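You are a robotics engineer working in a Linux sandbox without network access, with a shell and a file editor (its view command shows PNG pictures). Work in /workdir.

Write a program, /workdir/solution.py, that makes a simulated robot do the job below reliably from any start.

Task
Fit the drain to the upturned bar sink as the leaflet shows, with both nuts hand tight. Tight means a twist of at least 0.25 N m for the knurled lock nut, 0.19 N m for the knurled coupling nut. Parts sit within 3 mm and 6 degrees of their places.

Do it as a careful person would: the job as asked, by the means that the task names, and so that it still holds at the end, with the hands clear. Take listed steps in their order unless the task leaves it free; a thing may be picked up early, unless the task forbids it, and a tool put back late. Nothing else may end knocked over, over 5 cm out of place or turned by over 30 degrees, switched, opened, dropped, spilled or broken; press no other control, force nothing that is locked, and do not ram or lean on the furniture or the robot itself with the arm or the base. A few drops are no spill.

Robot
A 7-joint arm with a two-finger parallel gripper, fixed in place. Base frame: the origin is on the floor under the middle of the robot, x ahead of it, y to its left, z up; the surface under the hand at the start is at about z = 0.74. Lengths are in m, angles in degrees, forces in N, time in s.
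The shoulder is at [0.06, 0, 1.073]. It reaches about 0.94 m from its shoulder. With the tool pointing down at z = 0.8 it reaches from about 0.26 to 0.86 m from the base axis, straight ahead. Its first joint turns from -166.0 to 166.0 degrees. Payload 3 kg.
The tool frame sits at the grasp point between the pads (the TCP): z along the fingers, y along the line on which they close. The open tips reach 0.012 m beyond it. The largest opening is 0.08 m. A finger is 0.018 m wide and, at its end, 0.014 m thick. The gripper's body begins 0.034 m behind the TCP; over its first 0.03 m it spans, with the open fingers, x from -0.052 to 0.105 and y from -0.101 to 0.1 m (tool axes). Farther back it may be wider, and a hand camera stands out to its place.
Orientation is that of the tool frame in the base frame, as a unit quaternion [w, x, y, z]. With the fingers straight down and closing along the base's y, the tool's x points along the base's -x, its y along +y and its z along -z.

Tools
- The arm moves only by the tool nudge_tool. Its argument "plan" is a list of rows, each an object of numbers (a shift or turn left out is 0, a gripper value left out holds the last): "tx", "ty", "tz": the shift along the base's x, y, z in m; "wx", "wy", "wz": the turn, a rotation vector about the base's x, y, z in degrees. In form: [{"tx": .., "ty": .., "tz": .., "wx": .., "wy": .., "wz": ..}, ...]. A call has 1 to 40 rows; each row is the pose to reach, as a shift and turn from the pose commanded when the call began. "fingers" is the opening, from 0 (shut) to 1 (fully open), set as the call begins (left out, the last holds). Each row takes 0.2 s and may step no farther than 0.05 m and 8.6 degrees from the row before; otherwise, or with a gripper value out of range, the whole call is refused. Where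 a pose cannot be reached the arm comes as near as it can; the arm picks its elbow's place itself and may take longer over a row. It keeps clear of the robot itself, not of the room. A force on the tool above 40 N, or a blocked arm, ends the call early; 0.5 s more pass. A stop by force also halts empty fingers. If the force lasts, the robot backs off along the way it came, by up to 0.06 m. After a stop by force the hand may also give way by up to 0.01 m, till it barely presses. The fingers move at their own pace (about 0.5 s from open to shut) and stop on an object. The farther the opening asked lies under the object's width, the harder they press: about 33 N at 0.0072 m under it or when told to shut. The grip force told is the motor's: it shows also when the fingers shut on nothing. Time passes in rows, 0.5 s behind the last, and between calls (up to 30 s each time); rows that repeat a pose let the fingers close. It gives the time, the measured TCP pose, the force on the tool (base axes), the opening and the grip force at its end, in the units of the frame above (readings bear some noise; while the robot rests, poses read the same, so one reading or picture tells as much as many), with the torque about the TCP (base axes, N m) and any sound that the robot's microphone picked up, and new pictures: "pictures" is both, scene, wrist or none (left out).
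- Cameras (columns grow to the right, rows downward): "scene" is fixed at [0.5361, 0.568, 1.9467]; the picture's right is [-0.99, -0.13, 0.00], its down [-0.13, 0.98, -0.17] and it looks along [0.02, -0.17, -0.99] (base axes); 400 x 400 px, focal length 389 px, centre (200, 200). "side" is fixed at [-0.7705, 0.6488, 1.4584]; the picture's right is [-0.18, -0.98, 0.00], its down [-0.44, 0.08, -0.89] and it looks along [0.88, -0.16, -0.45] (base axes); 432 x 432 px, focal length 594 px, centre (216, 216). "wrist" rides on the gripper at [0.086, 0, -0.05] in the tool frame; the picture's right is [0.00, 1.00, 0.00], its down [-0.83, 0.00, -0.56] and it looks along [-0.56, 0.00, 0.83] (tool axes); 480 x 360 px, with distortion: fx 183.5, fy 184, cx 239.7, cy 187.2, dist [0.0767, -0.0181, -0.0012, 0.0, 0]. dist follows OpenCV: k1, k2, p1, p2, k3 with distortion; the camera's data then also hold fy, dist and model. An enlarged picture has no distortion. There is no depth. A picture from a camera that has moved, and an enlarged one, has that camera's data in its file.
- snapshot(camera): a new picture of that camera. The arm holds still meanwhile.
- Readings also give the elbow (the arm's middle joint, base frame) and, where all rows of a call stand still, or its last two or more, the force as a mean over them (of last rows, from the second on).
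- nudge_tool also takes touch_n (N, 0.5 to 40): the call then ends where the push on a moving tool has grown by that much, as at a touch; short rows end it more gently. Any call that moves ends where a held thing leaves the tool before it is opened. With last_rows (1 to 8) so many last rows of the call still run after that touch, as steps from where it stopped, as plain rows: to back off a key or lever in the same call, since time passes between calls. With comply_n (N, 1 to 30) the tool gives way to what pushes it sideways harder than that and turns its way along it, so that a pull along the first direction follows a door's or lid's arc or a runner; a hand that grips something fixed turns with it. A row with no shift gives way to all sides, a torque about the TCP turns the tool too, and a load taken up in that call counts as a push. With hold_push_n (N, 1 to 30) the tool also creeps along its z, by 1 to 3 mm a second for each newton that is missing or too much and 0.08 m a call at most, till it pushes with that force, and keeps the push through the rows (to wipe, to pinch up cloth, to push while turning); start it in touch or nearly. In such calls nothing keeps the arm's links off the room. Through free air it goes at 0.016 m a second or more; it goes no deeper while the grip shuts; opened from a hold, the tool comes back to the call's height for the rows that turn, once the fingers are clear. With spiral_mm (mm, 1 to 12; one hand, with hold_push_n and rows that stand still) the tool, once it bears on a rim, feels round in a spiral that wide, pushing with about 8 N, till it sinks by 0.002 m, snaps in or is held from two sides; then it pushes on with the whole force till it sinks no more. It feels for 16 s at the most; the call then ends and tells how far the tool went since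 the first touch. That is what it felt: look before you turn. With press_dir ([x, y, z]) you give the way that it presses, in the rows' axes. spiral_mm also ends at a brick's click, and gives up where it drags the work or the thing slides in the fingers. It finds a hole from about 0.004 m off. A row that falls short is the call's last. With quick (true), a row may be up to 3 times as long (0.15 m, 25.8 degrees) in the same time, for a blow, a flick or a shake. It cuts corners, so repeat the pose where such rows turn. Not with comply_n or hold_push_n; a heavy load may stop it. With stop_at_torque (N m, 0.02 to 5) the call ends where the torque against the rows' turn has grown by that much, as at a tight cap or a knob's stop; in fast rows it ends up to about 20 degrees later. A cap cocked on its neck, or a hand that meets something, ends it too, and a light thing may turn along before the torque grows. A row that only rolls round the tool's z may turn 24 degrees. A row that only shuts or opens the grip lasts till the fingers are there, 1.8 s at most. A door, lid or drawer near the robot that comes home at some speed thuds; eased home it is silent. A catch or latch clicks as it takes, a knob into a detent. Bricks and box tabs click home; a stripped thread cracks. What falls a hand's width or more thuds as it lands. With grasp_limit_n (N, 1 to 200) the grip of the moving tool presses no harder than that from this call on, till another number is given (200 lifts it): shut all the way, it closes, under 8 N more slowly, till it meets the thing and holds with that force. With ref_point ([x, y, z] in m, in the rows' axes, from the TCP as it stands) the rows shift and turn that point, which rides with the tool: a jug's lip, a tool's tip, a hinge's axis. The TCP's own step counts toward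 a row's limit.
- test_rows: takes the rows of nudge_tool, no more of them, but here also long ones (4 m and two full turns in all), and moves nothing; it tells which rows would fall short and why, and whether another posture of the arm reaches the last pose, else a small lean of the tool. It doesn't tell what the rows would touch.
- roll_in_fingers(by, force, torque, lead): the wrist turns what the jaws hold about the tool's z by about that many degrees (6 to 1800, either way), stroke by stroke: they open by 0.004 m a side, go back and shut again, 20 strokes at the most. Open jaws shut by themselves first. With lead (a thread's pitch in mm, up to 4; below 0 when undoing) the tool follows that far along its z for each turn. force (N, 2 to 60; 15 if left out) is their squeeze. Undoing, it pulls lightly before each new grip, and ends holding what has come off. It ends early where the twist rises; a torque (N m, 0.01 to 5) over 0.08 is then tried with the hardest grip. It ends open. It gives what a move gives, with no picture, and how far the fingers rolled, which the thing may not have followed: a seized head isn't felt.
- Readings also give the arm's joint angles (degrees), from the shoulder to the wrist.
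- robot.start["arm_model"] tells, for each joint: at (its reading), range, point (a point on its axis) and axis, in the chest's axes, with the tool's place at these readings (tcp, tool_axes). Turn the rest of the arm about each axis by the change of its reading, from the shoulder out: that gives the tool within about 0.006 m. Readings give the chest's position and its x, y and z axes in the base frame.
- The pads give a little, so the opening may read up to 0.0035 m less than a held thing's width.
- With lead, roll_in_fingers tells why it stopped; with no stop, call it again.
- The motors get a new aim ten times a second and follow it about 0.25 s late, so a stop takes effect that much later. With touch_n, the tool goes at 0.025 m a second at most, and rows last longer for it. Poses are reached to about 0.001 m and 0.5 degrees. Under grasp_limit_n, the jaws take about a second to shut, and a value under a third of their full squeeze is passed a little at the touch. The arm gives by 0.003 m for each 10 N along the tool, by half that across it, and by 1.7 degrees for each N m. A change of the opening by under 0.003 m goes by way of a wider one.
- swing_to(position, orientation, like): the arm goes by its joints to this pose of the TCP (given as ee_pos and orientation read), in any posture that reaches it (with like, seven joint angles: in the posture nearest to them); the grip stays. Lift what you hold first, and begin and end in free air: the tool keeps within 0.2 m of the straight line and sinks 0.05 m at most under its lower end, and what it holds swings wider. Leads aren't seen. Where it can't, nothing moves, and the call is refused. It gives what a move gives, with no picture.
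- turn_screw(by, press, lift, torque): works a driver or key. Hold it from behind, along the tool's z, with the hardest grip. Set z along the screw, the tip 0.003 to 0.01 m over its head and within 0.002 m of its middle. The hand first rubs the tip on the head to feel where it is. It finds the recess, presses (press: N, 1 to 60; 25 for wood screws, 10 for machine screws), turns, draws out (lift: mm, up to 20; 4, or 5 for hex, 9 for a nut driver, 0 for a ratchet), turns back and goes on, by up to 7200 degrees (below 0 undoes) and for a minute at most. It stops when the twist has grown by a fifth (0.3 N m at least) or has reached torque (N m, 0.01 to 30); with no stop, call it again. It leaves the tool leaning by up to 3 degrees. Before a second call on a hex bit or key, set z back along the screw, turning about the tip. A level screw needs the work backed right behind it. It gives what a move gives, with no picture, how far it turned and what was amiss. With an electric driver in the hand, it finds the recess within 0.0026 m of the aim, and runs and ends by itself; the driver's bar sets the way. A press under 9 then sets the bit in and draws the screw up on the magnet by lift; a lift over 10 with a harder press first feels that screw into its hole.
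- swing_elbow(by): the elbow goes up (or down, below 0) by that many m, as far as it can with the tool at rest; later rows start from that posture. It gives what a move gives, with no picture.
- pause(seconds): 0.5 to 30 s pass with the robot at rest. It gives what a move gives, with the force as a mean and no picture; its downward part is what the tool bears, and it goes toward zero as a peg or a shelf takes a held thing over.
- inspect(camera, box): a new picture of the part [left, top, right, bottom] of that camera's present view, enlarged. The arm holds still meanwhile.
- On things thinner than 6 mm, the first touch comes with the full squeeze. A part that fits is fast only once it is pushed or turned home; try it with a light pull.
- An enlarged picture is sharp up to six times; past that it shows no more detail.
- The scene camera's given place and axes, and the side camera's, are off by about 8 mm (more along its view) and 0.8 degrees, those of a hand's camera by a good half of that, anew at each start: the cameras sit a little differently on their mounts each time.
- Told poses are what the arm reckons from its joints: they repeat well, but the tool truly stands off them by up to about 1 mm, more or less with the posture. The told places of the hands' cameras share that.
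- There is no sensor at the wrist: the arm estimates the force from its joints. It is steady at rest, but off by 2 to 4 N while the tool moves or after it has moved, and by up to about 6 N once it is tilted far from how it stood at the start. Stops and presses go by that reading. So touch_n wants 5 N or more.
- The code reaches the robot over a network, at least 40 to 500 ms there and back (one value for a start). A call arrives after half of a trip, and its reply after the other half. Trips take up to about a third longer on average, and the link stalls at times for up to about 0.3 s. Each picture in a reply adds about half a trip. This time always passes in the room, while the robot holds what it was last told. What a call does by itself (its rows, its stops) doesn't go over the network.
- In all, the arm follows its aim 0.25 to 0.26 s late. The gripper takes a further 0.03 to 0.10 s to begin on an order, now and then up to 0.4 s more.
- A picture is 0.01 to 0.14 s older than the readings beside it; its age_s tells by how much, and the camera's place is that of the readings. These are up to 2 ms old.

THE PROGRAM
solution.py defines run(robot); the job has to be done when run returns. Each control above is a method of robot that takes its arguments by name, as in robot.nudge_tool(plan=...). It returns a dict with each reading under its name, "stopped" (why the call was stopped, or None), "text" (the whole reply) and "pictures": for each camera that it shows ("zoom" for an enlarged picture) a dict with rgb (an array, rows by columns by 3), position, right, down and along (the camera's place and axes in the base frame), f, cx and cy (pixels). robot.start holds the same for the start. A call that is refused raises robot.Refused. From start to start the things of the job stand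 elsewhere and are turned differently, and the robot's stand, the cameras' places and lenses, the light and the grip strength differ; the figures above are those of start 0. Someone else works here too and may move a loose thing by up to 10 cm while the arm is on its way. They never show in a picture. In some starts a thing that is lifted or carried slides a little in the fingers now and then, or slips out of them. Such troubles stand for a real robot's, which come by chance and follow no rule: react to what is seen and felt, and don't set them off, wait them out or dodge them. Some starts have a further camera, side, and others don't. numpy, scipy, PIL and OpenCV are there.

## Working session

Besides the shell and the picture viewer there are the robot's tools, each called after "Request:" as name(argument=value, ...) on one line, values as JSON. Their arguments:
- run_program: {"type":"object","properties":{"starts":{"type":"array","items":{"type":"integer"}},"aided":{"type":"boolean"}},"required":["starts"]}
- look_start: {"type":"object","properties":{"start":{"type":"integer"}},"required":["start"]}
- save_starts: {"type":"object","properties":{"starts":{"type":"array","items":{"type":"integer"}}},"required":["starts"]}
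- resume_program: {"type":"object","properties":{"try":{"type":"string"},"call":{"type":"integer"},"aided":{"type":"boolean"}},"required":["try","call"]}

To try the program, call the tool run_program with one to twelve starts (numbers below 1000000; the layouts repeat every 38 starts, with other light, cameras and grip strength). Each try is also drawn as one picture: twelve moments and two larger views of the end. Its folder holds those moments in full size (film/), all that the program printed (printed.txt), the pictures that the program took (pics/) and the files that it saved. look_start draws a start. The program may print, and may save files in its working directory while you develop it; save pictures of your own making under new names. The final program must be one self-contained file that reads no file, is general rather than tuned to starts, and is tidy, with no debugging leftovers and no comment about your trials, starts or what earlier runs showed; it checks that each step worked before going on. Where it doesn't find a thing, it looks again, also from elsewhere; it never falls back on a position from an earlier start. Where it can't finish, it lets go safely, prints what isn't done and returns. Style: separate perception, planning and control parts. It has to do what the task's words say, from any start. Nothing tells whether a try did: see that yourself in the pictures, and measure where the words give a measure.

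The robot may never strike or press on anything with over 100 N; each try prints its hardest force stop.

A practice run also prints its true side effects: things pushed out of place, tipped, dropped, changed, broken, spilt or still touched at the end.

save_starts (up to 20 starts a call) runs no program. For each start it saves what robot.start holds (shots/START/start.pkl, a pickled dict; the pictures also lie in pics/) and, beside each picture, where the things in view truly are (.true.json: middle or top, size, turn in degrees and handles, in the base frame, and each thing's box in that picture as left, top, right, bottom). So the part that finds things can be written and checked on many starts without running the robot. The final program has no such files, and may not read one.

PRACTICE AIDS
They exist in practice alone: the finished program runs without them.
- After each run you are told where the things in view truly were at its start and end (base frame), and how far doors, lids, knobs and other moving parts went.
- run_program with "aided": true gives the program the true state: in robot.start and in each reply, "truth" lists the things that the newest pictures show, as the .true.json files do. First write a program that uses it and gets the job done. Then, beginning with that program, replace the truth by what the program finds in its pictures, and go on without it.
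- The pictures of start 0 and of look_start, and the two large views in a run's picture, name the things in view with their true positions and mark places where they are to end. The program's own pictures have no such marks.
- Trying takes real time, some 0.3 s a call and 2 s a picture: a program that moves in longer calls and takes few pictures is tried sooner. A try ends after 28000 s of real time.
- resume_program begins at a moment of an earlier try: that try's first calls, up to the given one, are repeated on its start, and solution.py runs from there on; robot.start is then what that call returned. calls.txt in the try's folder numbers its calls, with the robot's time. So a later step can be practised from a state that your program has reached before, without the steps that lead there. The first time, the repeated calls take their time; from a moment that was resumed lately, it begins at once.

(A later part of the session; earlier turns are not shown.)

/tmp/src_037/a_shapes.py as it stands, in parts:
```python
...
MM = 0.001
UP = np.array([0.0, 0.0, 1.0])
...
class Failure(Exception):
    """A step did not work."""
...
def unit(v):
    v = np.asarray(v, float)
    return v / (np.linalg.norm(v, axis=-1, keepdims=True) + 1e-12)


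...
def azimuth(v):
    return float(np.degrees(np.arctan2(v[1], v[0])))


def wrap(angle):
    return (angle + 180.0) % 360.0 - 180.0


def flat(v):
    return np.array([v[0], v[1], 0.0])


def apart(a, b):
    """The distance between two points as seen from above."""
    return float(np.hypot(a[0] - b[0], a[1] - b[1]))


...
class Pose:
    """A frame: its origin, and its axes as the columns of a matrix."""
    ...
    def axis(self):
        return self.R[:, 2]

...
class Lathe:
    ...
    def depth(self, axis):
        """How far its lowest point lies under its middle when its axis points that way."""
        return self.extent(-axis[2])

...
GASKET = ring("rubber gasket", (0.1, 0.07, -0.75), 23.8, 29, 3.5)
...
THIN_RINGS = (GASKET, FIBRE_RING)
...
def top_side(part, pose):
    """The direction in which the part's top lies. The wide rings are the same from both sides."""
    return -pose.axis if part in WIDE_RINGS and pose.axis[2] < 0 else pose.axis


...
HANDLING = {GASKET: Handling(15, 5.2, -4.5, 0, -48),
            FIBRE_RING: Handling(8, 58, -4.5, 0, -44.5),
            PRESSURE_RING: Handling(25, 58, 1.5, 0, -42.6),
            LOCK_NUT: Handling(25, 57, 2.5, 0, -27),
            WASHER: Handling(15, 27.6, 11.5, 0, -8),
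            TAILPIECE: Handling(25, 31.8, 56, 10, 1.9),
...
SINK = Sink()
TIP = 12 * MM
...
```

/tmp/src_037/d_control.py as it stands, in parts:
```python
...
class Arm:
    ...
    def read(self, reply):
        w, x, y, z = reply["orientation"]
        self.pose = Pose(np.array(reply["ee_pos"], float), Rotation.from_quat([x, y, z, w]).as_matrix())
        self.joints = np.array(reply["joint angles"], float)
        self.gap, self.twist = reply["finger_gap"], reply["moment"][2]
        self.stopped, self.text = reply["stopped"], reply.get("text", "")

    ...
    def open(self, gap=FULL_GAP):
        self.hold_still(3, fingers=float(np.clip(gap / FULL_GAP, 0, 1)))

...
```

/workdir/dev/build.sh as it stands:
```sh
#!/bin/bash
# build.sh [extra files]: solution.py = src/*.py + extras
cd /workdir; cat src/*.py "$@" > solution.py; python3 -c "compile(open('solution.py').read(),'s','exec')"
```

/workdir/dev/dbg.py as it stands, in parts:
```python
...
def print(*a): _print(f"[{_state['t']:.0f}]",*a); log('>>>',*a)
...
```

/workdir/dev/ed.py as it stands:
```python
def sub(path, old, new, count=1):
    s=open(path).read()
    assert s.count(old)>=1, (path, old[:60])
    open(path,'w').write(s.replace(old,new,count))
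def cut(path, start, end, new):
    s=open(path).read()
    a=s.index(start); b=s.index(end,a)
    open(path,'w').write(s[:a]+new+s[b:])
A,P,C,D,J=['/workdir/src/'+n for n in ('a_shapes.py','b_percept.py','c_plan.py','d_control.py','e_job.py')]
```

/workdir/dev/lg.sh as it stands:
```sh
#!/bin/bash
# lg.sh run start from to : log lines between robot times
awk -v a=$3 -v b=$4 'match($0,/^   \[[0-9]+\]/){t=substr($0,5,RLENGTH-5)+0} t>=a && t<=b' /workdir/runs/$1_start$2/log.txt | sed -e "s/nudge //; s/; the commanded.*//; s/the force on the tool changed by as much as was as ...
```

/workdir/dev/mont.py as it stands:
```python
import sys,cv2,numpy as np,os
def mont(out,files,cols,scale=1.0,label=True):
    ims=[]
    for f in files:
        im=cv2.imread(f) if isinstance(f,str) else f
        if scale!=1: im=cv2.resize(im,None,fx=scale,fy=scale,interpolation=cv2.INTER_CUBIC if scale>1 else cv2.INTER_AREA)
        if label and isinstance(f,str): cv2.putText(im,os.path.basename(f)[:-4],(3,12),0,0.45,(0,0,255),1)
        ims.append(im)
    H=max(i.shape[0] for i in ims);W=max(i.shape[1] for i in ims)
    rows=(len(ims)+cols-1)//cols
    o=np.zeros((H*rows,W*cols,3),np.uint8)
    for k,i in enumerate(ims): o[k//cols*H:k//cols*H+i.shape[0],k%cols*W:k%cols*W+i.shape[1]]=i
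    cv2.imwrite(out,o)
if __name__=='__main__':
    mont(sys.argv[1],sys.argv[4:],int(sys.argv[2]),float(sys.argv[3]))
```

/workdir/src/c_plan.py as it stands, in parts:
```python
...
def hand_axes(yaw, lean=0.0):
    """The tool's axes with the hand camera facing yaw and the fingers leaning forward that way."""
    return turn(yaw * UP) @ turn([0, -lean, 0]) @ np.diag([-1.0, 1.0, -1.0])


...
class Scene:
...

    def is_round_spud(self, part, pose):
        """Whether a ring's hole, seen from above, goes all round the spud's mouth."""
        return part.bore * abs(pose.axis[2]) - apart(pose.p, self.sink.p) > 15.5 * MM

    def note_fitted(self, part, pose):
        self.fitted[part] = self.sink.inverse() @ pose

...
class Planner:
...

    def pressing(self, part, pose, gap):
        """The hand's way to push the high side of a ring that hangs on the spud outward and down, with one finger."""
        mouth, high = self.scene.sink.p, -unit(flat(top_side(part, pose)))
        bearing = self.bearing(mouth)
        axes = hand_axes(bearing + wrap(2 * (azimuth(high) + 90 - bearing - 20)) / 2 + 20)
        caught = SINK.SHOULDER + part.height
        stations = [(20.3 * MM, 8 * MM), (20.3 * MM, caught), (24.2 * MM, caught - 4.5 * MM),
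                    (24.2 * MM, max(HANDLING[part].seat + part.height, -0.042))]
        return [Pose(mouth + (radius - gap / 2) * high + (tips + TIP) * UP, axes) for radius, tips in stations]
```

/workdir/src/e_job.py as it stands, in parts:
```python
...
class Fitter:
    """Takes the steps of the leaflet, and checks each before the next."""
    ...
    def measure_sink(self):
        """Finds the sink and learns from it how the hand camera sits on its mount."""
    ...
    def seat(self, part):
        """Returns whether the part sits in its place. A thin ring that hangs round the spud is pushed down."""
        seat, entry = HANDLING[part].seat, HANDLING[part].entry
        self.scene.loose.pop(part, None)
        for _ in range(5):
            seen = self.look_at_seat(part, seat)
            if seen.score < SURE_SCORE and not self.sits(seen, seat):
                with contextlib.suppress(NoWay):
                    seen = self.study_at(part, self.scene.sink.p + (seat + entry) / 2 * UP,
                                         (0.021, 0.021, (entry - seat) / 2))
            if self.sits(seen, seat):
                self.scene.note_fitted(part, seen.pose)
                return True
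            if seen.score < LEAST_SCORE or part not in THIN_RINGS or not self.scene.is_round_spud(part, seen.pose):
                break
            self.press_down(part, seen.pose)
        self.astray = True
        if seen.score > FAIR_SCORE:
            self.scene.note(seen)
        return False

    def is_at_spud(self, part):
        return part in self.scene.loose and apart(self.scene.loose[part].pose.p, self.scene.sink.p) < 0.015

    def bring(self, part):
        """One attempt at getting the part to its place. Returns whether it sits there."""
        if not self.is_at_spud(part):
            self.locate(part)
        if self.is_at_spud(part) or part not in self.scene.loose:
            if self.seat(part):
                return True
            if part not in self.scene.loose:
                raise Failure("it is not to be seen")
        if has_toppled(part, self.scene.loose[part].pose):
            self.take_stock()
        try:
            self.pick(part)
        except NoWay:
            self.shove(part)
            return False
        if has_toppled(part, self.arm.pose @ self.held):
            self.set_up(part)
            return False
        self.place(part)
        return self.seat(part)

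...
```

```bash
cd /workdir && for r in 039 040 041; do echo "=== $r"; grep -E "STUDY|>>>|look_at_seat|grasp|held|setting|lower" runs/${r}_start86/log.txt | cut -c1-230 | head -26; done; bash dev/lg.sh 041 86 255 345 170
```

```text
=== 039
  #5 look_at_seat 0.1s scale 5.5: rubber gasket fit 0.12 col 0.37 p[356.5 385.7 863.6] tilt 4.3 err[  1.5   3.7 -32.4] ttilt 34
  #6 look_at_seat 0.1s scale 3.9: rubber gasket fit 0.38 col 0.50 p[355.8 383.5 893.5] tilt 24.2 err[ 0.8  1.5 -2.5] ttilt 34
  #[7, 8] STUDY 4.6s at [356.2 385.5 884.2] scale 2.4 rubber gasket fit 0.55 col 1.00 p[354.6 382.8 896.4] tilt 35.3 err[-0.4  0.8  0.4] ttilt 34
  #10 look_at_seat 0.1s scale 5.3: rubber gasket fit 0.11 col 0.22 p[354.6 387.1 859.2] tilt 3.0 err[  0.6   5.1 -37.8] ttilt 38
  #11 look_at_seat 0.1s scale 3.3: rubber gasket fit 0.23 col 0.67 p[351.7 384.8 870.9] tilt 23.4 err[ -2.3   2.8 -26.1] ttilt 38
  #[12, 13] STUDY 4.5s at [356.6 385.7 883.9] scale 2.4 rubber gasket fit 0.31 col 1.00 p[354.  383.2 894.9] tilt 41.2 err[ 0.   1.2 -2.1] ttilt 38
>>> The rubber gasket: it is not to be seen.
  #31 look_at_seat 0.1s scale 5.4: rubber gasket fit 0.09 col 0.35 p[357.2 387.1 859.1] tilt 0.6 err[  3.2   5.1 -37.9] ttilt 38
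  #32 look_at_seat 0.1s scale 3.8: rubber gasket fit 0.40 col 0.29 p[356.  383.6 891.1] tilt 23.0 err[ 2.   1.6 -5.9] ttilt 38
  #[33, 34] STUDY 4.9s at [356.3 385.7 884.2] scale 2.4 rubber gasket fit 0.55 col 1.00 p[352.9 382.2 897.2] tilt 39.3 err[-1.1  0.2  0.2] ttilt 38
>>> The rubber gasket: there is no way to take it or to shove it to a better place.
  #36 look_at_seat 0.1s scale 5.3: rubber gasket fit 0.11 col 0.25 p[354.6 386.7 858.5] tilt 0.9 err[  0.6   4.7 -38.5] ttilt 38
  #37 look_at_seat 0.1s scale 3.3: rubber gasket fit 0.24 col 0.65 p[352.3 384.6 872.4] tilt 24.1 err[ -1.7   2.6 -24.6] ttilt 38
  #[38, 39] STUDY 4.5s at [356.6 385.5 883.9] scale 2.4 rubber gasket fit 0.33 col 1.00 p[353.9 383.1 894.8] tilt 41.6 err[-0.1  1.1 -2.2] ttilt 38
>>> The rubber gasket: it is not to be seen.
  #57 look_at_seat 0.1s scale 5.4: rubber gasket fit 0.10 col 0.36 p[357.1 387.4 860.7] tilt 4.9 err[  3.1   5.4 -36.3] ttilt 38
  #58 look_at_seat 0.1s scale 3.8: rubber gasket fit 0.39 col 0.24 p[355.8 383.6 891.6] tilt 24.0 err[ 1.8  1.6 -5.4] ttilt 38
  #[59, 60] STUDY 4.5s at [356.2 385.8 884.2] scale 2.5 rubber gasket fit 0.55 col 1.00 p[353.1 382.4 896.7] tilt 39.3 err[-0.9  0.4 -0.3] ttilt 38
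>>> The rubber gasket: there is no way to take it or to shove it to a better place.
  #62 look_at_seat 0.1s scale 5.3: rubber gasket fit 0.06 col 0.97 p[360.1 385.6 856.7] tilt 2.1 err[  6.1   3.6 -40.3] ttilt 38
  #63 look_at_seat 0.1s scale 3.5: rubber gasket fit 0.36 col 1.00 p[360.4 382.  883. ] tilt 25.4 err[  6.4   0.  -14. ] ttilt 38
  #[64, 65] STUDY 5.4s at [356.5 386.1 883.8] scale 2.5 rubber gasket fit 0.48 col 1.00 p[352.8 382.4 897.3] tilt 39.2 err[-1.2  0.4  0.3] ttilt 38
>>> The rubber gasket: there is no way to take it or to shove it to a better place.
  #67 look_at_seat 0.1s scale 5.4: rubber gasket fit 0.10 col 0.28 p[355.1 386.5 861.6] tilt 1.5 err[  1.1   4.5 -35.4] ttilt 38
  #68 look_at_seat 0.1s scale 3.3: rubber gasket fit 0.25 col 0.55 p[352.4 384.7 872.8] tilt 24.1 err[ -1.6   2.7 -24.2] ttilt 38
  #[69, 70] STUDY 4.7s at [356.7 385.8 883.9] scale 2.4 rubber gasket fit 0.31 col 1.00 p[353.7 383.3 894.9] tilt 41.1 err[-0.3  1.3 -2.1] ttilt 38
=== 040
  #5 look_at_seat 0.1s scale 5.4: rubber gasket fit 0.15 col 0.40 p[357.  386.8 860.7] tilt 2.7 err[  2.    6.8 -35.3] ttilt 41
  #6 look_at_seat 0.1s scale 3.8: rubber gasket fit 0.40 col 0.42 p[355.1 384.6 890.1] tilt 24.6 err[ 0.1  4.6 -5.9] ttilt 41
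  #[7, 8] STUDY 4.4s at [356.3 385.5 884.1] scale 2.4 rubber gasket fit 0.50 col 1.00 p[353.9 380.6 897.2] tilt 42.3 err[-1.1  0.6  1.2] ttilt 41
  grasp 0.2s polar [480.8  52.3 897.2  14.9  -0.  -15. ] open 74 body 20
  grasp 0.2s polar [481.   52.3 896.9  15.4  -0.  -15. ] open 74 body 20
   [220] nudge n8 {'fingers': 0.0, 'grasp_limit_n': 15.0} p[353.8 380.5 897.6] F[-5.8  1.   0. ] Mz-0.37 g55.6/13.6 j3 -15 
   [222] nudge n12 {'touch_n': 15} p[353.9 380.5 944.9] F[-3.1  3.9  0.5] Mz-0.34 g9.9/0.0 j3 -15 stopped in row 12: the held thing left the tool; the commanded pose is now the measured on
>>> The rubber gasket: it slipped out of the fingers.
  #24 look_at_seat 0.1s scale 5.5: rubber gasket fit 0.12 col 0.23 p[356.2 386.3 862.9] tilt 4.2 err[ -1.8   7.3 -33.1] ttilt 44
  #25 look_at_seat 0.1s scale 3.8: rubber gasket fit 0.44 col 0.82 p[357.  384.4 888.9] tilt 21.8 err[-1.   5.4 -7.1] ttilt 44
  #[26, 27] STUDY 5.1s at [356.5 385.9 883.9] scale 2.4 rubber gasket fit 0.53 col 1.00 p[356.7 379.2 896.7] tilt 45.1 err[-1.3  0.2  0.7] ttilt 44
  grasp 0.2s polar [481.5  52.  896.7  41.6  -0.  -15. ] open 74 body 18
  grasp 0.3s polar [481.9  52.  897.2  41.1   0.  -15. ] open 74 body 20
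   [256] nudge n8 {'fingers': 0.0, 'grasp_limit_n': 15.0} p[356.6 380.1 897.3] F[-2.4  3.4  1.4] Mz-0.27 g55.6/13.6 j3 -12 
   [258] nudge n12 {'touch_n': 15} p[356.5 380.  945.7] F[-2.3  2.3 -0.6] Mz-0.3 g8.1/0.1 j3 -12 stopped in row 12: the held thing left the tool; the commanded pose is now the measured on
>>> The rubber gasket: it slipped out of the fingers.
  #30 look_at_seat 0.1s scale 5.5: rubber gasket fit 0.11 col 0.52 p[353.9 385.9 863.1] tilt 1.0 err[ -5.1   9.9 -32.9] ttilt 53
  #31 look_at_seat 0.1s scale 3.9: rubber gasket fit 0.38 col 0.66 p[358.  380.4 893.3] tilt 22.6 err[-1.   4.4 -2.7] ttilt 53
  #[32, 33] STUDY 4.6s at [356.4 385.9 883.6] scale 2.4 rubber gasket fit 0.36 col 1.00 p[357.8 378.1 896.2] tilt 48.4 err[-1.2  2.1  0.2] ttilt 53
>>> The rubber gasket: it is not to be seen.
  #59 look_at_seat 0.1s scale 5.4: rubber gasket fit 0.10 col 0.19 p[357.4 387.1 859.2] tilt 2.5 err[ -1.6  11.1 -36.8] ttilt 53
  #60 look_at_seat 0.2s scale 3.4: rubber gasket fit 0.42 col 0.24 p[361.1 388.4 874.9] tilt 33.7 err[  2.1  12.4 -21.1] ttilt 53
  #[61, 62] STUDY 5.0s at [356.2 385.7 884.3] scale 2.4 rubber gasket fit 0.32 col 1.00 p[357.4 379.8 894. ] tilt 47.0 err[-1.6  3.8 -2. ] ttilt 53
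>>> The rubber gasket: it is not to be seen.
  #85 look_at_seat 0.1s scale 5.4: rubber gasket fit 0.15 col 0.23 p[356.8 385.8 862.1] tilt 1.4 err[ -2.2   9.8 -33.9] ttilt 53
  #86 look_at_seat 0.2s scale 3.4: rubber gasket fit 0.41 col 0.42 p[361.1 388.3 875.4] tilt 31.8 err[  2.1  12.3 -20.6] ttilt 53
=== 041
  #5 look_at_seat 0.1s scale 5.6: rubber gasket fit 0.09 col 0.48 p[356.5 383.4 864.9] tilt 2.1 err[  8.5   4.4 -30.1] ttilt 57
  #6 look_at_seat 0.1s scale 3.4: rubber gasket fit 0.39 col 1.00 p[358.8 386.7 875.7] tilt 31.0 err[ 10.8   7.7 -19.3] ttilt 57
  #[7, 8] STUDY 4.1s at [356.2 385.5 883.9] scale 2.4 rubber gasket fit 0.52 col 1.00 p[347.3 379.7 895.3] tilt 57.3 err[-0.7  0.7  0.3] ttilt 57
  grasp 0.2s polar [476.1  52.9 895.3 -17.1  -0.  -30. ] open 74 body 19
  grasp 0.2s polar [475.8  52.8 894.9 -15.   -0.  -30. ] open 74 body 16
   [272] nudge n8 {'fingers': 0.0, 'grasp_limit_n': 15.0} p[347.6 379.  894.5] F[-3.5  1.9  1. ] Mz-0.32 g57.2/14.1 j3 4 
   [275] nudge n12 {'touch_n': 15} p[347.1 379.1 941.6] F[-4.4  3.4 -0.6] Mz-0.54 g15.1/0.0 j3 4 stopped in row 11: the held thing left the tool; the commanded pose is now the measured on
>>> The rubber gasket: it slipped out of the fingers.
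  #35 look_at_seat 0.1s scale 5.4: rubber gasket fit 0.25 col 0.98 p[358.4 387.6 861.2] tilt 1.5 err[ 14.4  11.6 -29.8] ttilt 71
  #36 look_at_seat 0.1s scale 3.3: rubber gasket fit 0.42 col 0.02 p[360.  389.8 869.7] tilt 2.2 err[ 16.   13.8 -21.3] ttilt 71
  #[37, 38] STUDY 4.9s at [356.1 385.8 883.9] scale 2.4 rubber gasket fit 0.43 col 1.00 p[343.2 376.6 891.3] tilt 70.8 err[-0.8  0.6  0.3] ttilt 71
  grasp 0.2s polar [471.2  53.1 891.3 -17.5  -0.  -30. ] open 74 body 14
  grasp 0.2s polar [471.5  53.  891.1 -16.8  -0.  -30. ] open 74 body 14
   [334] nudge n8 {'fingers': 0.0, 'grasp_limit_n': 15.0} p[343.9 376.1 891.4] F[-1.8  3.1 -1. ] Mz-0.33 g55.9/14.3 j3 10 
>>> The rubber gasket: it cannot be made out in the fingers.
  #[58, 59] STUDY 2.4s at [344.2 371.1 859.9] scale 2.2 rubber gasket fit 0.11 col 0.77 p[357.8 387.6 882.1] tilt 69.1 err[   5.8  -31.4 -116.9] ttilt 41
  #[63, 64] STUDY 3.2s at [733.9 319.9 740.3] scale 2.0 rubber gasket fit 0.05 col 0.16 p[756.6 355.  752. ] tilt 12.2 err[  70.6   42.  -197. ] ttilt 42
  #[65, 66] STUDY 3.1s at [213.4 596.4 749.3] scale 1.9 rubber gasket fit 0.04 col 0.22 p[169.2 630.4 770.1] tilt 67.9 err[ -54.8   80.4 -117.9] ttilt 42
  #[67, 68] STUDY 3.2s at [556.8 305.7 749.3] scale 2.1 rubber gasket fit 0.09 col 0.72 p[512.  346.4 767.8] tilt 97.8 err[ -21.    82.4 -120.2] ttilt 42
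  #[69, 70] STUDY 3.0s at [-84.8 662.5 740.3] scale 1.9 rubber gasket fit 0.06 col 0.02 p[-47.4 621.4 779.8] tilt 66.5 err[  5.6  -4.6 -99.2] ttilt 42
  #[71, 72] STUDY 3.1s at [ 90.7 473.1 749.3] scale 1.8 rubber gasket fit 0.09 col 0.16 p[ 45.9 452.4 770.9] tilt 64.2 err[ -64.1   23.4 -117.1] ttilt 42
  #[73, 74] STUDY 3.1s at [580.7 472.3 740.3] scale 2.4 rubber gasket fit 0.05 col 0.11 p[545.8 427.4 759.3] tilt 91.1 err[ -18.2    0.4 -259.7] ttilt 42
  #[75, 76] STUDY 2.9s at [250.  414.1 859.9] scale 2.0 rubber gasket fit 0.04 col 0.61 p[239.1 369.4 876.7] tilt 68.3 err[ -12.9    3.4 -122.3] ttilt 42
  #[77, 78] STUDY 2.9s at [ 45.1 852.7 740.3] scale 1.9 rubber gasket fit 0.16 col 0.00 p[ 70.4 833.5 759.7] tilt 92.6 err[  47.4   -7.5 -120.3] ttilt 43
  #95 look_at_seat 0.1s scale 5.3: rubber gasket fit 0.12 col 0.04 p[357.7 389.8 858.1] tilt 3.0 err[ 43.7 -11.2 -63.9] ttilt 42
  #96 look_at_seat 0.1s scale 3.4: rubber gasket fit 0.24 col 0.01 p[358.2 390.7 874.6] tilt 23.4 err[ 44.2 -10.3 -47.4] ttilt 42
   [255] n16  p[ 431.6  451.5 1039.4] F[-1.9  0.9 -0.8] Mz-0.28 g79.8/0.0
  #31 confirm 0.1s scale 5.9: rubber gasket fit 0.62 col 1.00 p[347.1 379.1 895. ] tilt 57.2 err[-0.9  0.1 -0. ] ttilt 57
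  #32 confirm 0.4s scale 2.9: pressure ring fit 0.62 col 1.00 p[252.4 721.8 752.2] tilt 16.8 err[-2.6  2.8  0.2] ttilt 16
  scan 7.7s SCAN ailpiece 0.62; d washer 0.74; n holder 0.50; ion ring 0.62; ling nut 0.69; ure ring 0.62; r gasket 0.62
  grasp 0.2s polar [476.1  52.9 895.3 -17.1  -0.  -30. ] open 74 body 19
   [261] n9  p[347.1 379.5 953.5] F[-3.5  3.6  0.9] Mz-0.39 g79.8/0.1
  #33 confirm 0.1s scale 3.9: rubber gasket fit 0.55 col 0.95 p[347.6 379.1 894.9] tilt 65.1 err[-0.4  0.1 -0.1] ttilt 57
  grasp 0.2s polar [475.8  52.8 894.9 -15.   -0.  -30. ] open 74 body 16
   [262] n3  p[347.5 379.2 953.5] F[-3.1  2.8 -0.6] Mz-0.4 g79.8/0.0
   [264] n3 {fingers: 0.925} p[347.5 379.2 953.5] F[-3.6  3.  -0.6] Mz-0.4 g73.6/0.1
   [270] n26 {touch_n: 6} p[347.6 379.  894.5] F[-2.5  2.2  1. ] Mz-0.32 g73.6/0.1
   [272] n8 {fingers: 0.0, N: 15.0} p[347.6 379.  894.5] F[-3.5  1.9  1. ] Mz-0.32 g57.2/14.1
   [275] n12 {touch_n: 15} p[347.1 379.1 941.6] F[-4.4  3.4 -0.6] Mz-0.54 g15.1/0.0 j3 4 stopped in row 11: the held thing left the tool
>>> The rubber gasket: it slipped out of the fingers.
   [276] n3 {fingers: 0.264} p[346.9 379.  941.6] F[-3.8  3.2 -1. ] Mz-0.54 g21.1/0.1
   [279] n7 {touch_n: 20} p[347.1 379.2 981.4] F[-3.6  2.3 -1.5] Mz-0.31 g21.1/0.1
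   [281] n9  p[357.  385.3 943.2] F[-3.   4.  -1.3] Mz-0.17 g21.1/0.2
   [283] n3 {fingers: 1.0} p[357.  385.3 943.2] F[-3.2  4.  -1.3] Mz-0.14 g80.1/0.0
  #34 check_sink 0.1s scale 3.6: bar sink fit 0.58 col 1.00 p[356.1 385.8 907.9] tilt 0.0 err[-0.9  0.8  0.9] ttilt 0
  #35 look_at_seat 0.1s scale 5.4: rubber gasket fit 0.25 col 0.98 p[358.4 387.6 861.2] tilt 1.5 err[ 14.4  11.6 -29.8] ttilt 71
  #36 look_at_seat 0.1s scale 3.3: rubber gasket fit 0.42 col 0.02 p[360.  389.8 869.7] tilt 2.2 err[ 16.   13.8 -21.3] ttilt 71
   [285] n5  p[ 351.   379.  1020.1] F[-0.9  2.8 -0.7] Mz-0.23 g80.1/0.1
   [289] n17  p[ 362.5  380.7 1019.6] F[-2.6  2.  -0.3] Mz-0.06 g80.1/0.0
  #[37, 38] STUDY 4.9s at [356.1 385.8 883.9] scale 2.4 rubber gasket fit 0.43 col 1.00 p[343.2 376.6 891.3] tilt 70.8 err[-0.8  0.6  0.3] ttilt 71
   [299] n22  p[ 502.4  151.  1049.3] F[-3.   2.4 -1. ] Mz-0.21 g80.1/0.0
  spot 0.5s sc 1.1 ure ring 0.39/1.0 [380.1 137.1 763.1] T2; ure ring 0.44/0.7 [476.5 167.7 753.7] T3
  spot 0.4s sc 0.9 lock nut 0.49/0.7 [476.2 167.3 755.9] T9
  spot 0.3s sc 0.9 d washer 0.62/1.0 [525.5  59.8 758.3] T0
  spot 0.4s sc 0.8 ailpiece 0.37/1.0 [548.3 192.7 789. ] T1
  spot 0.3s sc 1.1 ling nut 0.64/1.0 [380.  137.2 757.3] T0; ling nut 0.54/0.5 [476.1 167.3 748. ] T1; ling nut 0.31/0.9 [524.5  59.3 757.4] T0
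  spot 0.3s sc 1.1 n holder 0.52/1.0 [379.2 137.7 754.2] T0; n holder 0.69/1.0 [478.2 169.1 743. ] T0; n holder 0.33/1.0 [527.5  54.4 752.2] T13
  #39 confirm 0.1s scale 3.3: chrome tailpiece fit 0.60 col 1.00 p[546.1 190.8 794.7] tilt 0.5 err[-0.9  1.8  0.7] ttilt 0
  #40 confirm 0.2s scale 3.4: flanged washer fit 0.74 col 1.00 p[525.8  59.7 758.2] tilt 0.2 err[-1.2  0.7  0.2] ttilt 0
  #41 confirm 0.2s scale 3.2: wooden holder fit 0.11 col 1.00 p[488.3 169.  740.4] tilt 11.8
  #42 confirm 0.2s scale 4.2: knurled coupling nut fit 0.74 col 1.00 p[379.5 137.2 757.1] tilt 1.9 err[-1.5  1.2  0.1] ttilt 0
  #43 confirm 0.2s scale 3.3: wooden holder fit 0.49 col 0.98 p[478.4 169.1 740.8] tilt 2.1
  #44 confirm 0.3s scale 3.5: knurled lock nut fit 0.35 col 0.78 p[475.2 166.4 760.4] tilt 15.2 err[ 336.2 -491.6    5.4] ttilt 0
  #45 confirm 0.4s scale 3.5: pressure ring fit 0.31 col 0.55 p[475.3 166.6 758.9] tilt 17.3 err[ 220.3 -552.4    6.9] ttilt 16
  scan 14.6s SCAN ion ring 0.62; ure ring 0.62; r gasket 0.43; n holder 0.48; ailpiece 0.60; ling nut 0.74; d washer 0.74
   [311] n27  p[  87.3  554.4 1049.6] F[-2.5  2.8 -0.9] Mz-0.22 g80.1/0.1
  spot 0.4s sc 0.9 ion ring 0.54/1.0 [ 66.5 607.7 752.4] T0
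  spot 0.6s sc 0.6 ure ring 0.46/1.0 [252.7 720.5 753.6] T17
  spot 0.4s sc 0.8 lock nut 0.66/1.0 [137.4 659.3 755.8] T1
  spot 0.4s sc 0.6 d washer 0.36/1.0 [252.7 715.8 758.5] T15; d washer 0.36/1.0 [252.6 715.7 758.5] T15
  spot 0.4s sc 0.7 ling nut 0.36/1.0 [241.4 718.8 757.5] T15
  spot 0.4s sc 0.6 n holder 0.44/0.9 [258.2 721.8 752.6] T17; n holder 0.45/0.9 [258.3 721.9 752.6] T16
  #46 confirm 0.3s scale 3.3: fibre friction ring fit 0.73 col 1.00 p[ 65.6 605.4 758.7] tilt 1.6 err[-1.4  0.4  0.7] ttilt 0
  #47 confirm 0.4s scale 2.3: pressure ring fit 0.54 col 1.00 p[256.6 723.8 748.5] tilt 16.0 err[ 1.6  4.8 -3.5] ttilt 16
  #48 confirm 0.3s scale 2.8: knurled lock nut fit 0.69 col 1.00 p[137.8 659.8 755.3] tilt 0.7 err[-1.2  1.8  0.3] ttilt 0
  #49 confirm 0.4s scale 2.3: pressure ring fit 0.55 col 1.00 p[256.6 723.8 748.5] tilt 16.1 err[ 1.6  4.8 -3.5] ttilt 16
  #50 confirm 0.2s scale 2.4: wooden holder fit 0.30 col 0.91 p[255.2 721.2 755. ] tilt 14.6
  #51 confirm 0.2s scale 2.4: wooden holder fit 0.26 col 0.71 p[251.9 720.1 754.8] tilt 16.7
  #52 confirm 0.2s scale 2.4: knurled coupling nut fit 0.33 col 0.28 p[248.4 716.1 756. ] tilt 16.2 err[-132.6  580.1   -1. ] ttilt 0
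  #53 confirm 0.2s scale 2.4: flanged washer fit 0.21 col 0.52 p[255.1 714.  762.1] tilt 16.0 err[-271.9  655.     4.1] ttilt 0
  #54 confirm 0.2s scale 2.4: flanged washer fit 0.22 col 0.53 p[258.8 717.  757. ] tilt 13.9 err[-268.2  658.    -1. ] ttilt 0
  scan 15.8s SCAN r gasket 0.43; n holder 0.48; ailpiece 0.60; ling nut 0.74; d washer 0.74; ure ring 0.55; lock nut 0.69; ion ring 0.73
  grasp 0.2s polar [471.2  53.1 891.3 -17.5  -0.  -30. ] open 74 body 14
   [322] n16  p[343.4 376.1 950.7] F[-2.2  2.9 -0.8] Mz-0.26 g80.1/0.0
  #55 confirm 0.1s scale 4.1: rubber gasket fit 0.48 col 1.00 p[343.9 376.4 891.1] tilt 70.0 err[-0.1  0.4  0.1] ttilt 71
  grasp 0.2s polar [471.5  53.  891.1 -16.8  -0.  -30. ] open 74 body 14
   [324] n3  p[344.1 375.7 950.5] F[-2.1  2.5 -2.1] Mz-0.43 g80.1/0.1
   [325] n3 {fingers: 0.925} p[344.1 375.7 950.5] F[-2.3  3.  -1.9] Mz-0.45 g74.1/0.1
   [331] n26 {touch_n: 6} p[343.9 376.2 891.5] F[-2.5  2.5  0.1] Mz-0.34 g74.1/0.1
   [334] n8 {fingers: 0.0, N: 15.0} p[343.9 376.1 891.4] F[-1.8  3.1 -1. ] Mz-0.33 g55.9/14.3
   [337] n12 {touch_n: 15} p[344.  375.9 949.9] F[-5.1  2.3 -1.5] Mz-0.4 g25.5/14.9
  #56 check_hold 0.1s scale 4.3: rubber gasket fit 0.03 col 0.19 p[347.5 372.3 948.4] tilt 68.7 err[ 3.5 -3.7 16.4] ttilt 70
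  #57 check_hold 0.4s scale 4.0: rubber gasket fit 0.06 col 0.32 p[338.9 369.9 935.6] tilt 82.8 err[-5.1 -6.1  3.6] ttilt 70
>>> The rubber gasket: it cannot be made out in the fingers.
   [339] n4  p[344.2 373.2 916.9] F[-4.3 -4.8 16.5] Mz-0.41 g36.4/16.4
   [341] n2  p[344.7 373.4 917. ] F[-4.2 -5.  15.9] Mz-0.36 g36.9/15.6
   [342] n3  p[344.8 373.7 917.6] F[ -0.9 -14.1  33.7] Mz-0.58 g36.1/13.7
   [343] n8 {touch_n: 7} p[344.7 373.  919.7] F[-3.3 -0.4  8.9] Mz-0.44 g32.8/12.7 j3 11 stopped in row 2: the force on the tool passed its limit at 46 N (the readings ar
   [345] n3 {fingers: 0.56} p[344.2 370.8 921.5] F[-3.  -3.7  0.7] Mz-0.38 g44.5/0.0
```

```bash
cd /workdir && python3 - <<'E'
exec(open('dev/ed.py').read())
cut(C,'    def is_round_spud','    def note_fitted','''    def is_at_spud(self, pose):
        return apart(pose.p, self.sink.p) < 0.018

''')
s=open(C).read(); a=s.index('    def pressing(')
s=s[:a]+'''    def pressing(self, part, pose, gap):
        """The hand's way to push the high side of a ring that hangs on the spud outward and down, with one finger.

        A side that lies over the mouth is first drawn off it. The stations are those of the fingertip's inner edge.
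        """
        mouth, high = self.scene.sink.p, -unit(flat(top_side(part, pose)))
        bearing = self.bearing(mouth)
        axes = hand_axes(bearing + wrap(2 * (azimuth(high) + 90 - bearing - 20)) / 2 + 20)
        crest = pose.p[2] + part.depth(pose.axis) - mouth[2]
        hole = (pose.p - mouth) @ high + part.bore * abs(pose.axis[2])
        caught = SINK.SHOULDER + part.height
        stations = [(20.3 * MM, 8 * MM)]
        if crest > 0:
            stations = [(hole - 4 * MM, crest + 6 * MM), (hole - 4 * MM, crest - 2.5 * MM), (20.3 * MM, part.height)]
        stations += [(20.3 * MM, caught), (24.2 * MM, caught - 4.5 * MM),
                     (24.2 * MM, max(HANDLING[part].seat + part.height, -0.042))]
        return [Pose(mouth + (radius - gap / 2) * high + (tips + TIP) * UP, axes) for radius, tips in stations]


'''
open(C,'w').write(s)
sub(J,"not self.scene.is_round_spud(part, seen.pose)","not self.scene.is_at_spud(seen.pose)")
sub(J,'''        return part in self.scene.loose and apart(self.scene.loose[part].pose.p, self.scene.sink.p) < 0.015''',
'''        return part in self.scene.loose and self.scene.is_at_spud(self.scene.loose[part].pose)''')
sub(J,'''                raise Failure("it is not to be seen")
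        if has_toppled''','''                raise Failure("it is not to be seen")
            if part in THIN_RINGS and self.is_at_spud(part):
                raise Failure("it still hangs on the spud")
        if has_toppled''')
E
cat > dev/x2.py <<'E'


def _run(robot):
    f=Fitter(robot); f.measure_sink(); f.part=GASKET
    print('seat',f.seat(GASKET))
E
bash dev/build.sh dev/dbg.py dev/x2.py
```

```text
(no output)
```

Request:
resume_program(try="038_start86", call=68, aided=true)

```text
start 86: the program ran to its end; ended at 285 s after 94 calls; force stops 0; side effects: dr gasket is still touched; picture: runs/042_start86/film.png
truly, at the start (base frame, m): rubber gasket middle [0.131, 0.513, 0.759], turned -45.0 degrees; fibre friction ring middle [0.067, 0.605, 0.758], turned -45.0 degrees; pressure ring middle [0.255, 0.719, 0.752], turned -50.0 degrees; flanged washer middle [0.527, 0.059, 0.758], turned 151.0 degrees; chrome tailpiece middle [0.547, 0.189, 0.794], turned 144.0 degrees; knurled lock nut middle [0.139, 0.658, 0.755], turned -19.0 degrees; knurled coupling nut middle [0.381, 0.136, 0.757], turned -100.0 degrees; bar sink middle [0.357, 0.385, 0.828], turned -45.0 degrees; drain job board middle [0.35, 0.378, 0.749], turned -45.0 degrees
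truly, at the end (base frame, m): rubber gasket middle [0.367, 0.396, 0.892], turned -48.0 degrees; fibre friction ring middle [0.067, 0.605, 0.758], turned -45.0 degrees; pressure ring middle [0.255, 0.719, 0.752], turned -50.0 degrees; flanged washer middle [0.527, 0.059, 0.758], turned 151.0 degrees; chrome tailpiece middle [0.547, 0.19, 0.794], turned 144.0 degrees; knurled lock nut middle [0.139, 0.658, 0.755], turned -19.0 degrees; knurled coupling nut middle [0.381, 0.136, 0.757], turned -100.0 degrees; bar sink middle [0.357, 0.385, 0.828], turned -45.0 degrees; drain job board middle [0.35, 0.378, 0.749], turned -45.0 degrees; drain leaflet middle [0.724, 0.573, 0.873], turned -49.0 degrees
[285] seat False
```

Request:
resume_program(try="038_start86", call=100, aided=true)

```text
start 86: the program ran to its end; ended at 342 s after 97 calls; force stops 0; side effects: none; picture: runs/043_start86/film.png
truly, at the start (base frame, m): rubber gasket middle [0.131, 0.513, 0.759], turned -45.0 degrees; fibre friction ring middle [0.067, 0.605, 0.758], turned -45.0 degrees; pressure ring middle [0.255, 0.719, 0.752], turned -50.0 degrees; flanged washer middle [0.527, 0.059, 0.758], turned 151.0 degrees; chrome tailpiece middle [0.547, 0.189, 0.794], turned 144.0 degrees; knurled lock nut middle [0.139, 0.658, 0.755], turned -19.0 degrees; knurled coupling nut middle [0.381, 0.136, 0.757], turned -100.0 degrees; bar sink middle [0.357, 0.385, 0.828], turned -45.0 degrees; drain job board middle [0.35, 0.378, 0.749], turned -45.0 degrees
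truly, at the end (base frame, m): rubber gasket middle [0.342, 0.375, 0.889], turned -61.0 degrees; fibre friction ring middle [0.067, 0.605, 0.758], turned -45.0 degrees; pressure ring middle [0.255, 0.719, 0.752], turned -50.0 degrees; flanged washer middle [0.527, 0.059, 0.758], turned 151.0 degrees; chrome tailpiece middle [0.547, 0.189, 0.794], turned 144.0 degrees; knurled lock nut middle [0.139, 0.658, 0.755], turned -19.0 degrees; knurled coupling nut middle [0.381, 0.136, 0.757], turned -100.0 degrees; bar sink middle [0.357, 0.385, 0.828], turned -45.0 degrees; drain job board middle [0.35, 0.378, 0.749], turned -45.0 degrees; drain leaflet middle [0.724, 0.573, 0.873], turned -49.0 degrees
[342] seat False
```

```bash
cd /workdir && for r in 042 043; do echo "=== $r"; grep -E "STUDY|>>>|look_at_seat|touch_n': 10" runs/${r}_start86/log.txt | cut -c1-200 | head -26; done
```

```text
=== 042
  #5 look_at_seat 0.1s scale 5.4: rubber gasket fit 0.04 col 0.36 p[357.8 387.3 859.9] tilt 3.4 err[  2.8   5.3 -36.1] ttilt 34
  #6 look_at_seat 0.1s scale 3.9: rubber gasket fit 0.38 col 0.54 p[355.9 383.6 893.9] tilt 22.3 err[ 0.9  1.6 -2.1] ttilt 34
  #[7, 8] STUDY 4.8s at [356.2 385.6 884.7] scale 2.4 rubber gasket fit 0.50 col 1.00 p[354.3 383.  896.9] tilt 35.3 err[-0.7  1.   0.9] ttilt 34
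   [164] nudge n30 {'touch_n': 10} p[351.1 380.  885.9] F[-0.8  2.   1.1] Mz-0.02 g70.5/0.1 j3 -20 stopped in row 30: the force on the tool changed by as much as was asked; the commanded po
  #10 look_at_seat 0.1s scale 5.3: rubber gasket fit 0.12 col 0.13 p[353.8 387.6 858.6] tilt 2.8 err[-10.2  -5.4 -36.4] ttilt 55
  #11 look_at_seat 0.1s scale 3.1: rubber gasket fit 0.27 col 0.48 p[349.5 390.1 862.3] tilt 11.1 err[-14.5  -2.9 -32.7] ttilt 55
  #[12, 13] STUDY 4.5s at [356.4 385.5 884.5] scale 2.4 rubber gasket fit 0.46 col 1.00 p[363.3 393.6 897.1] tilt 55.4 err[-0.7  0.6  2.1] ttilt 55
   [192] nudge n36 {'touch_n': 10} p[363.  393.8 885.9] F[-2.6  0.8  1.2] Mz-0.25 g69.9/0.0 j3 -22 stopped in row 35: the force on the tool changed by as much as was asked; the commanded po
  #15 look_at_seat 0.1s scale 5.3: rubber gasket fit 0.14 col 0.15 p[354.4 387.3 859.2] tilt 2.5 err[ -9.6  -6.7 -35.8] ttilt 57
  #16 look_at_seat 0.1s scale 3.2: rubber gasket fit 0.24 col 0.17 p[350.9 388.6 864.3] tilt 8.7 err[-13.1  -5.4 -30.7] ttilt 57
  #[17, 18] STUDY 4.4s at [356.6 385.6 884.3] scale 2.4 rubber gasket fit 0.35 col 1.00 p[363.8 393.6 896. ] tilt 58.6 err[-0.2 -0.4  1. ] ttilt 57
   [224] nudge n36 {'touch_n': 10} p[363.2 394.  885.4] F[-1.4  2.6  0.2] Mz-0.15 g69.7/0.1 j3 -25 stopped in row 35: the force on the tool changed by as much as was asked; the commanded po
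  #20 look_at_seat 0.1s scale 5.4: rubber gasket fit 0.13 col 0.21 p[356.  386.7 860.6] tilt 3.1 err[ -9.   -7.3 -33.4] ttilt 59
  #21 look_at_seat 0.1s scale 3.4: rubber gasket fit 0.24 col 0.18 p[354.6 386.9 877.3] tilt 23.5 err[-10.4  -7.1 -16.7] ttilt 59
  #[22, 23] STUDY 4.0s at [356.7 385.6 884.4] scale 2.5 rubber gasket fit 0.46 col 1.00 p[364.4 394.8 895.6] tilt 59.5 err[-0.6  0.8  1.6] ttilt 59
   [254] nudge n37 {'touch_n': 10} p[363.8 394.2 885. ] F[-1.6  2.9  1.4] Mz-0.14 g69.4/0.1 j3 -26 stopped in row 36: the force on the tool changed by as much as was asked; the commanded po
  #25 look_at_seat 0.1s scale 5.4: rubber gasket fit 0.22 col 0.28 p[356.3 386.3 861.7] tilt 3.5 err[ -9.7  -8.7 -31.3] ttilt 62
  #26 look_at_seat 0.1s scale 3.1: rubber gasket fit 0.26 col 0.94 p[349.9 391.1 862.4] tilt 18.3 err[-16.1  -3.9 -30.6] ttilt 62
  #[27, 28] STUDY 4.2s at [356.6 385.4 884.4] scale 2.5 rubber gasket fit 0.42 col 1.00 p[365.1 395.9 894. ] tilt 62.0 err[-0.9  0.9  1. ] ttilt 62
   [285] nudge n36 {'touch_n': 10} p[364.  393.9 884.3] F[-1.4  3.  -0.4] Mz-0.14 g69.7/0.0 j3 -29 stopped in row 36: the force on the tool changed by as much as was asked; the commanded po
>>> seat False
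=== 043
  #7 look_at_seat 0.1s scale 5.5: rubber gasket fit 0.08 col 0.45 p[357.1 384.2 862.7] tilt 2.2 err[  9.1   5.2 -32.3] ttilt 57
  #8 look_at_seat 0.1s scale 3.4: rubber gasket fit 0.38 col 1.00 p[359.4 387.7 873.2] tilt 26.2 err[ 11.4   8.7 -21.8] ttilt 57
  #[9, 10] STUDY 4.6s at [356.2 385.7 883.9] scale 2.4 rubber gasket fit 0.50 col 1.00 p[347.3 379.8 895.8] tilt 57.4 err[-0.7  0.8  0.8] ttilt 57
   [214] nudge n36 {'touch_n': 10} p[348.1 380.8 886.1] F[-0.9  2.6  0.9] Mz-0.02 g69.4/0.0 j3 -14 stopped in row 35: the force on the tool changed by as much as was asked; the commanded po
  #12 look_at_seat 0.1s scale 5.4: rubber gasket fit 0.23 col 0.61 p[355.4 386.2 861.3] tilt 3.8 err[  8.4   7.2 -33.7] ttilt 60
  #13 look_at_seat 0.1s scale 3.3: rubber gasket fit 0.20 col 0.72 p[351.8 386.3 871.3] tilt 19.0 err[  4.8   7.3 -23.7] ttilt 60
  #[14, 15] STUDY 4.2s at [356.5 385.8 883.9] scale 2.4 rubber gasket fit 0.32 col 1.00 p[346.7 379.6 895. ] tilt 60.3 err[-0.3  0.6 -0. ] ttilt 60
   [245] nudge n37 {'touch_n': 10} p[349.6 381.4 885.4] F[0.  2.1 1.8] Mz-0.25 g69.7/0.0 j3 -14 stopped in row 37: the force on the tool changed by as much as was asked; the commanded po
  #17 look_at_seat 0.1s scale 5.4: rubber gasket fit 0.21 col 0.66 p[355.4 385.6 859.6] tilt 4.0 err[  9.4   7.6 -34.4] ttilt 63
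  #18 look_at_seat 0.1s scale 3.2: rubber gasket fit 0.24 col 0.88 p[350.7 390.8 867.4] tilt 20.3 err[  4.7  12.8 -26.6] ttilt 63
  #[19, 20] STUDY 5.1s at [356.6 385.7 883.8] scale 2.4 rubber gasket fit 0.28 col 1.00 p[347.8 380.2 892.9] tilt 69.9 err[ 1.8  2.2 -1.1] ttilt 63
   [276] nudge n36 {'touch_n': 10} p[348.3 381.7 884.3] F[-1.3  3.9  1.3] Mz-0.31 g70.5/0.1 j3 -14 stopped in row 36: the force on the tool changed by as much as was asked; the commanded po
  #22 look_at_seat 0.1s scale 5.3: rubber gasket fit 0.18 col 0.65 p[355.1 387.9 858. ] tilt 3.3 err[ 11.1  11.9 -33. ] ttilt 69
  #23 look_at_seat 0.1s scale 3.1: rubber gasket fit 0.51 col 0.04 p[350.  393.2 858.7] tilt 25.6 err[  6.   17.2 -32.3] ttilt 69
  #[24, 25] STUDY 5.1s at [356.6 385.8 883.6] scale 2.5 rubber gasket fit 0.31 col 1.00 p[343.1 376.4 894.7] tilt 72.4 err[-0.9  0.4  3.7] ttilt 69
   [309] nudge n36 {'touch_n': 10} p[347.3 380.6 885.9] F[-1.8  3.1 -0.3] Mz-0.37 g70.5/0.1 j3 -15 
   [310] nudge n5 {'touch_n': 10} p[348.3 381.4 883.5] F[-1.7  2.6  2.2] Mz-0.25 g70.5/0.1 j3 -15 stopped in row 5: the force on the tool changed by as much as was asked; the commanded pos
  #27 look_at_seat 0.1s scale 5.3: rubber gasket fit 0.18 col 0.67 p[355.  388.  858.1] tilt 4.2 err[ 12.   12.  -31.9] ttilt 71
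  #28 look_at_seat 0.1s scale 3.2: rubber gasket fit 0.18 col 0.77 p[350.  386.9 862.3] tilt 2.0 err[  7.   10.9 -27.7] ttilt 71
  #[29, 30] STUDY 4.3s at [356.6 385.8 883.7] scale 2.4 rubber gasket fit 0.40 col 1.00 p[342.8 376.4 891.3] tilt 71.6 err[-0.2  0.4  1.3] ttilt 71
   [340] nudge n36 {'touch_n': 10} p[347.6 380.3 885.9] F[-3.   0.9 -0.3] Mz-0.18 g69.9/0.1 j3 -15 
   [342] nudge n5 {'touch_n': 10} p[348.6 380.6 883. ] F[-1.3  1.1  1. ] Mz-0.23 g69.9/0.0 j3 -15 stopped in row 5: the force on the tool changed by as much as was asked; the commanded pos
>>> seat False
```

```bash
cd /workdir && python3 dev/mont.py /tmp/m.png 3 1.05 runs/042_start86/d007*.jpg runs/042_start86/d008*.jpg runs/042_start86/d006*.jpg runs/042_start86/d012*.jpg runs/042_start86/d013*.jpg runs/042_start86/d011*.jpg; bash dev/lg.sh 042 86 150 175 200
```

```text
   [153] n6  p[341.3 366.8 933.2] F[-1.8  0.6  0.4] Mz-0.09 g79.6/0.0
   [154] n3 {fingers: 0.875} p[341.4 366.8 933.2] F[-0.9  1.7 -1.1] Mz-0.23 g70.2/0.0
   [155] n3  p[341.7 367.3 932.9] F[-2.1  1.8 -0.8] Mz-0.21 g70.2/0.0
   [157] n3  p[341.6 367.2 933. ] F[-1.4  1.5 -1.4] Mz-0.14 g70.2/0.1
   [158] n3  p[341.5 368.3 933.6] F[-2.7  0.9 -0.7] Mz-0.15 g70.2/0.1
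   [164] n30 {touch_n: 10} p[351.1 380.  885.9] F[-0.8  2.   1.1] Mz-0.02 g70.5/0.1 j3 -20 stopped in row 30: TOUCH
   [166] n4  p[356.1 385.8 943.7] F[-0.1  2.1 -0.2] Mz-0.25 g70.2/0.0
   [167] n3 {fingers: 1.0} p[356.  385.8 943.7] F[-0.6  1.7 -0.3] Mz-0.24 g80.1/0.0
  #9 check_sink 0.1s scale 3.7: bar sink fit 0.52 col 1.00 p[356.4 385.5 908.5] tilt 0.0 err[-0.6  0.5  1.5] ttilt 0
  #10 look_at_seat 0.1s scale 5.3: rubber gasket fit 0.12 col 0.13 p[353.8 387.6 858.6] tilt 2.8 err[-10.2  -5.4 -36.4] ttilt 55
  #11 look_at_seat 0.1s scale 3.1: rubber gasket fit 0.27 col 0.48 p[349.5 390.1 862.3] tilt 11.1 err[-14.5  -2.9 -32.7] ttilt 55
   [172] n17  p[ 351.9  379.2 1020.1] F[-2.9  2.5 -1.3] Mz-0.2 g80.1/0.0
```

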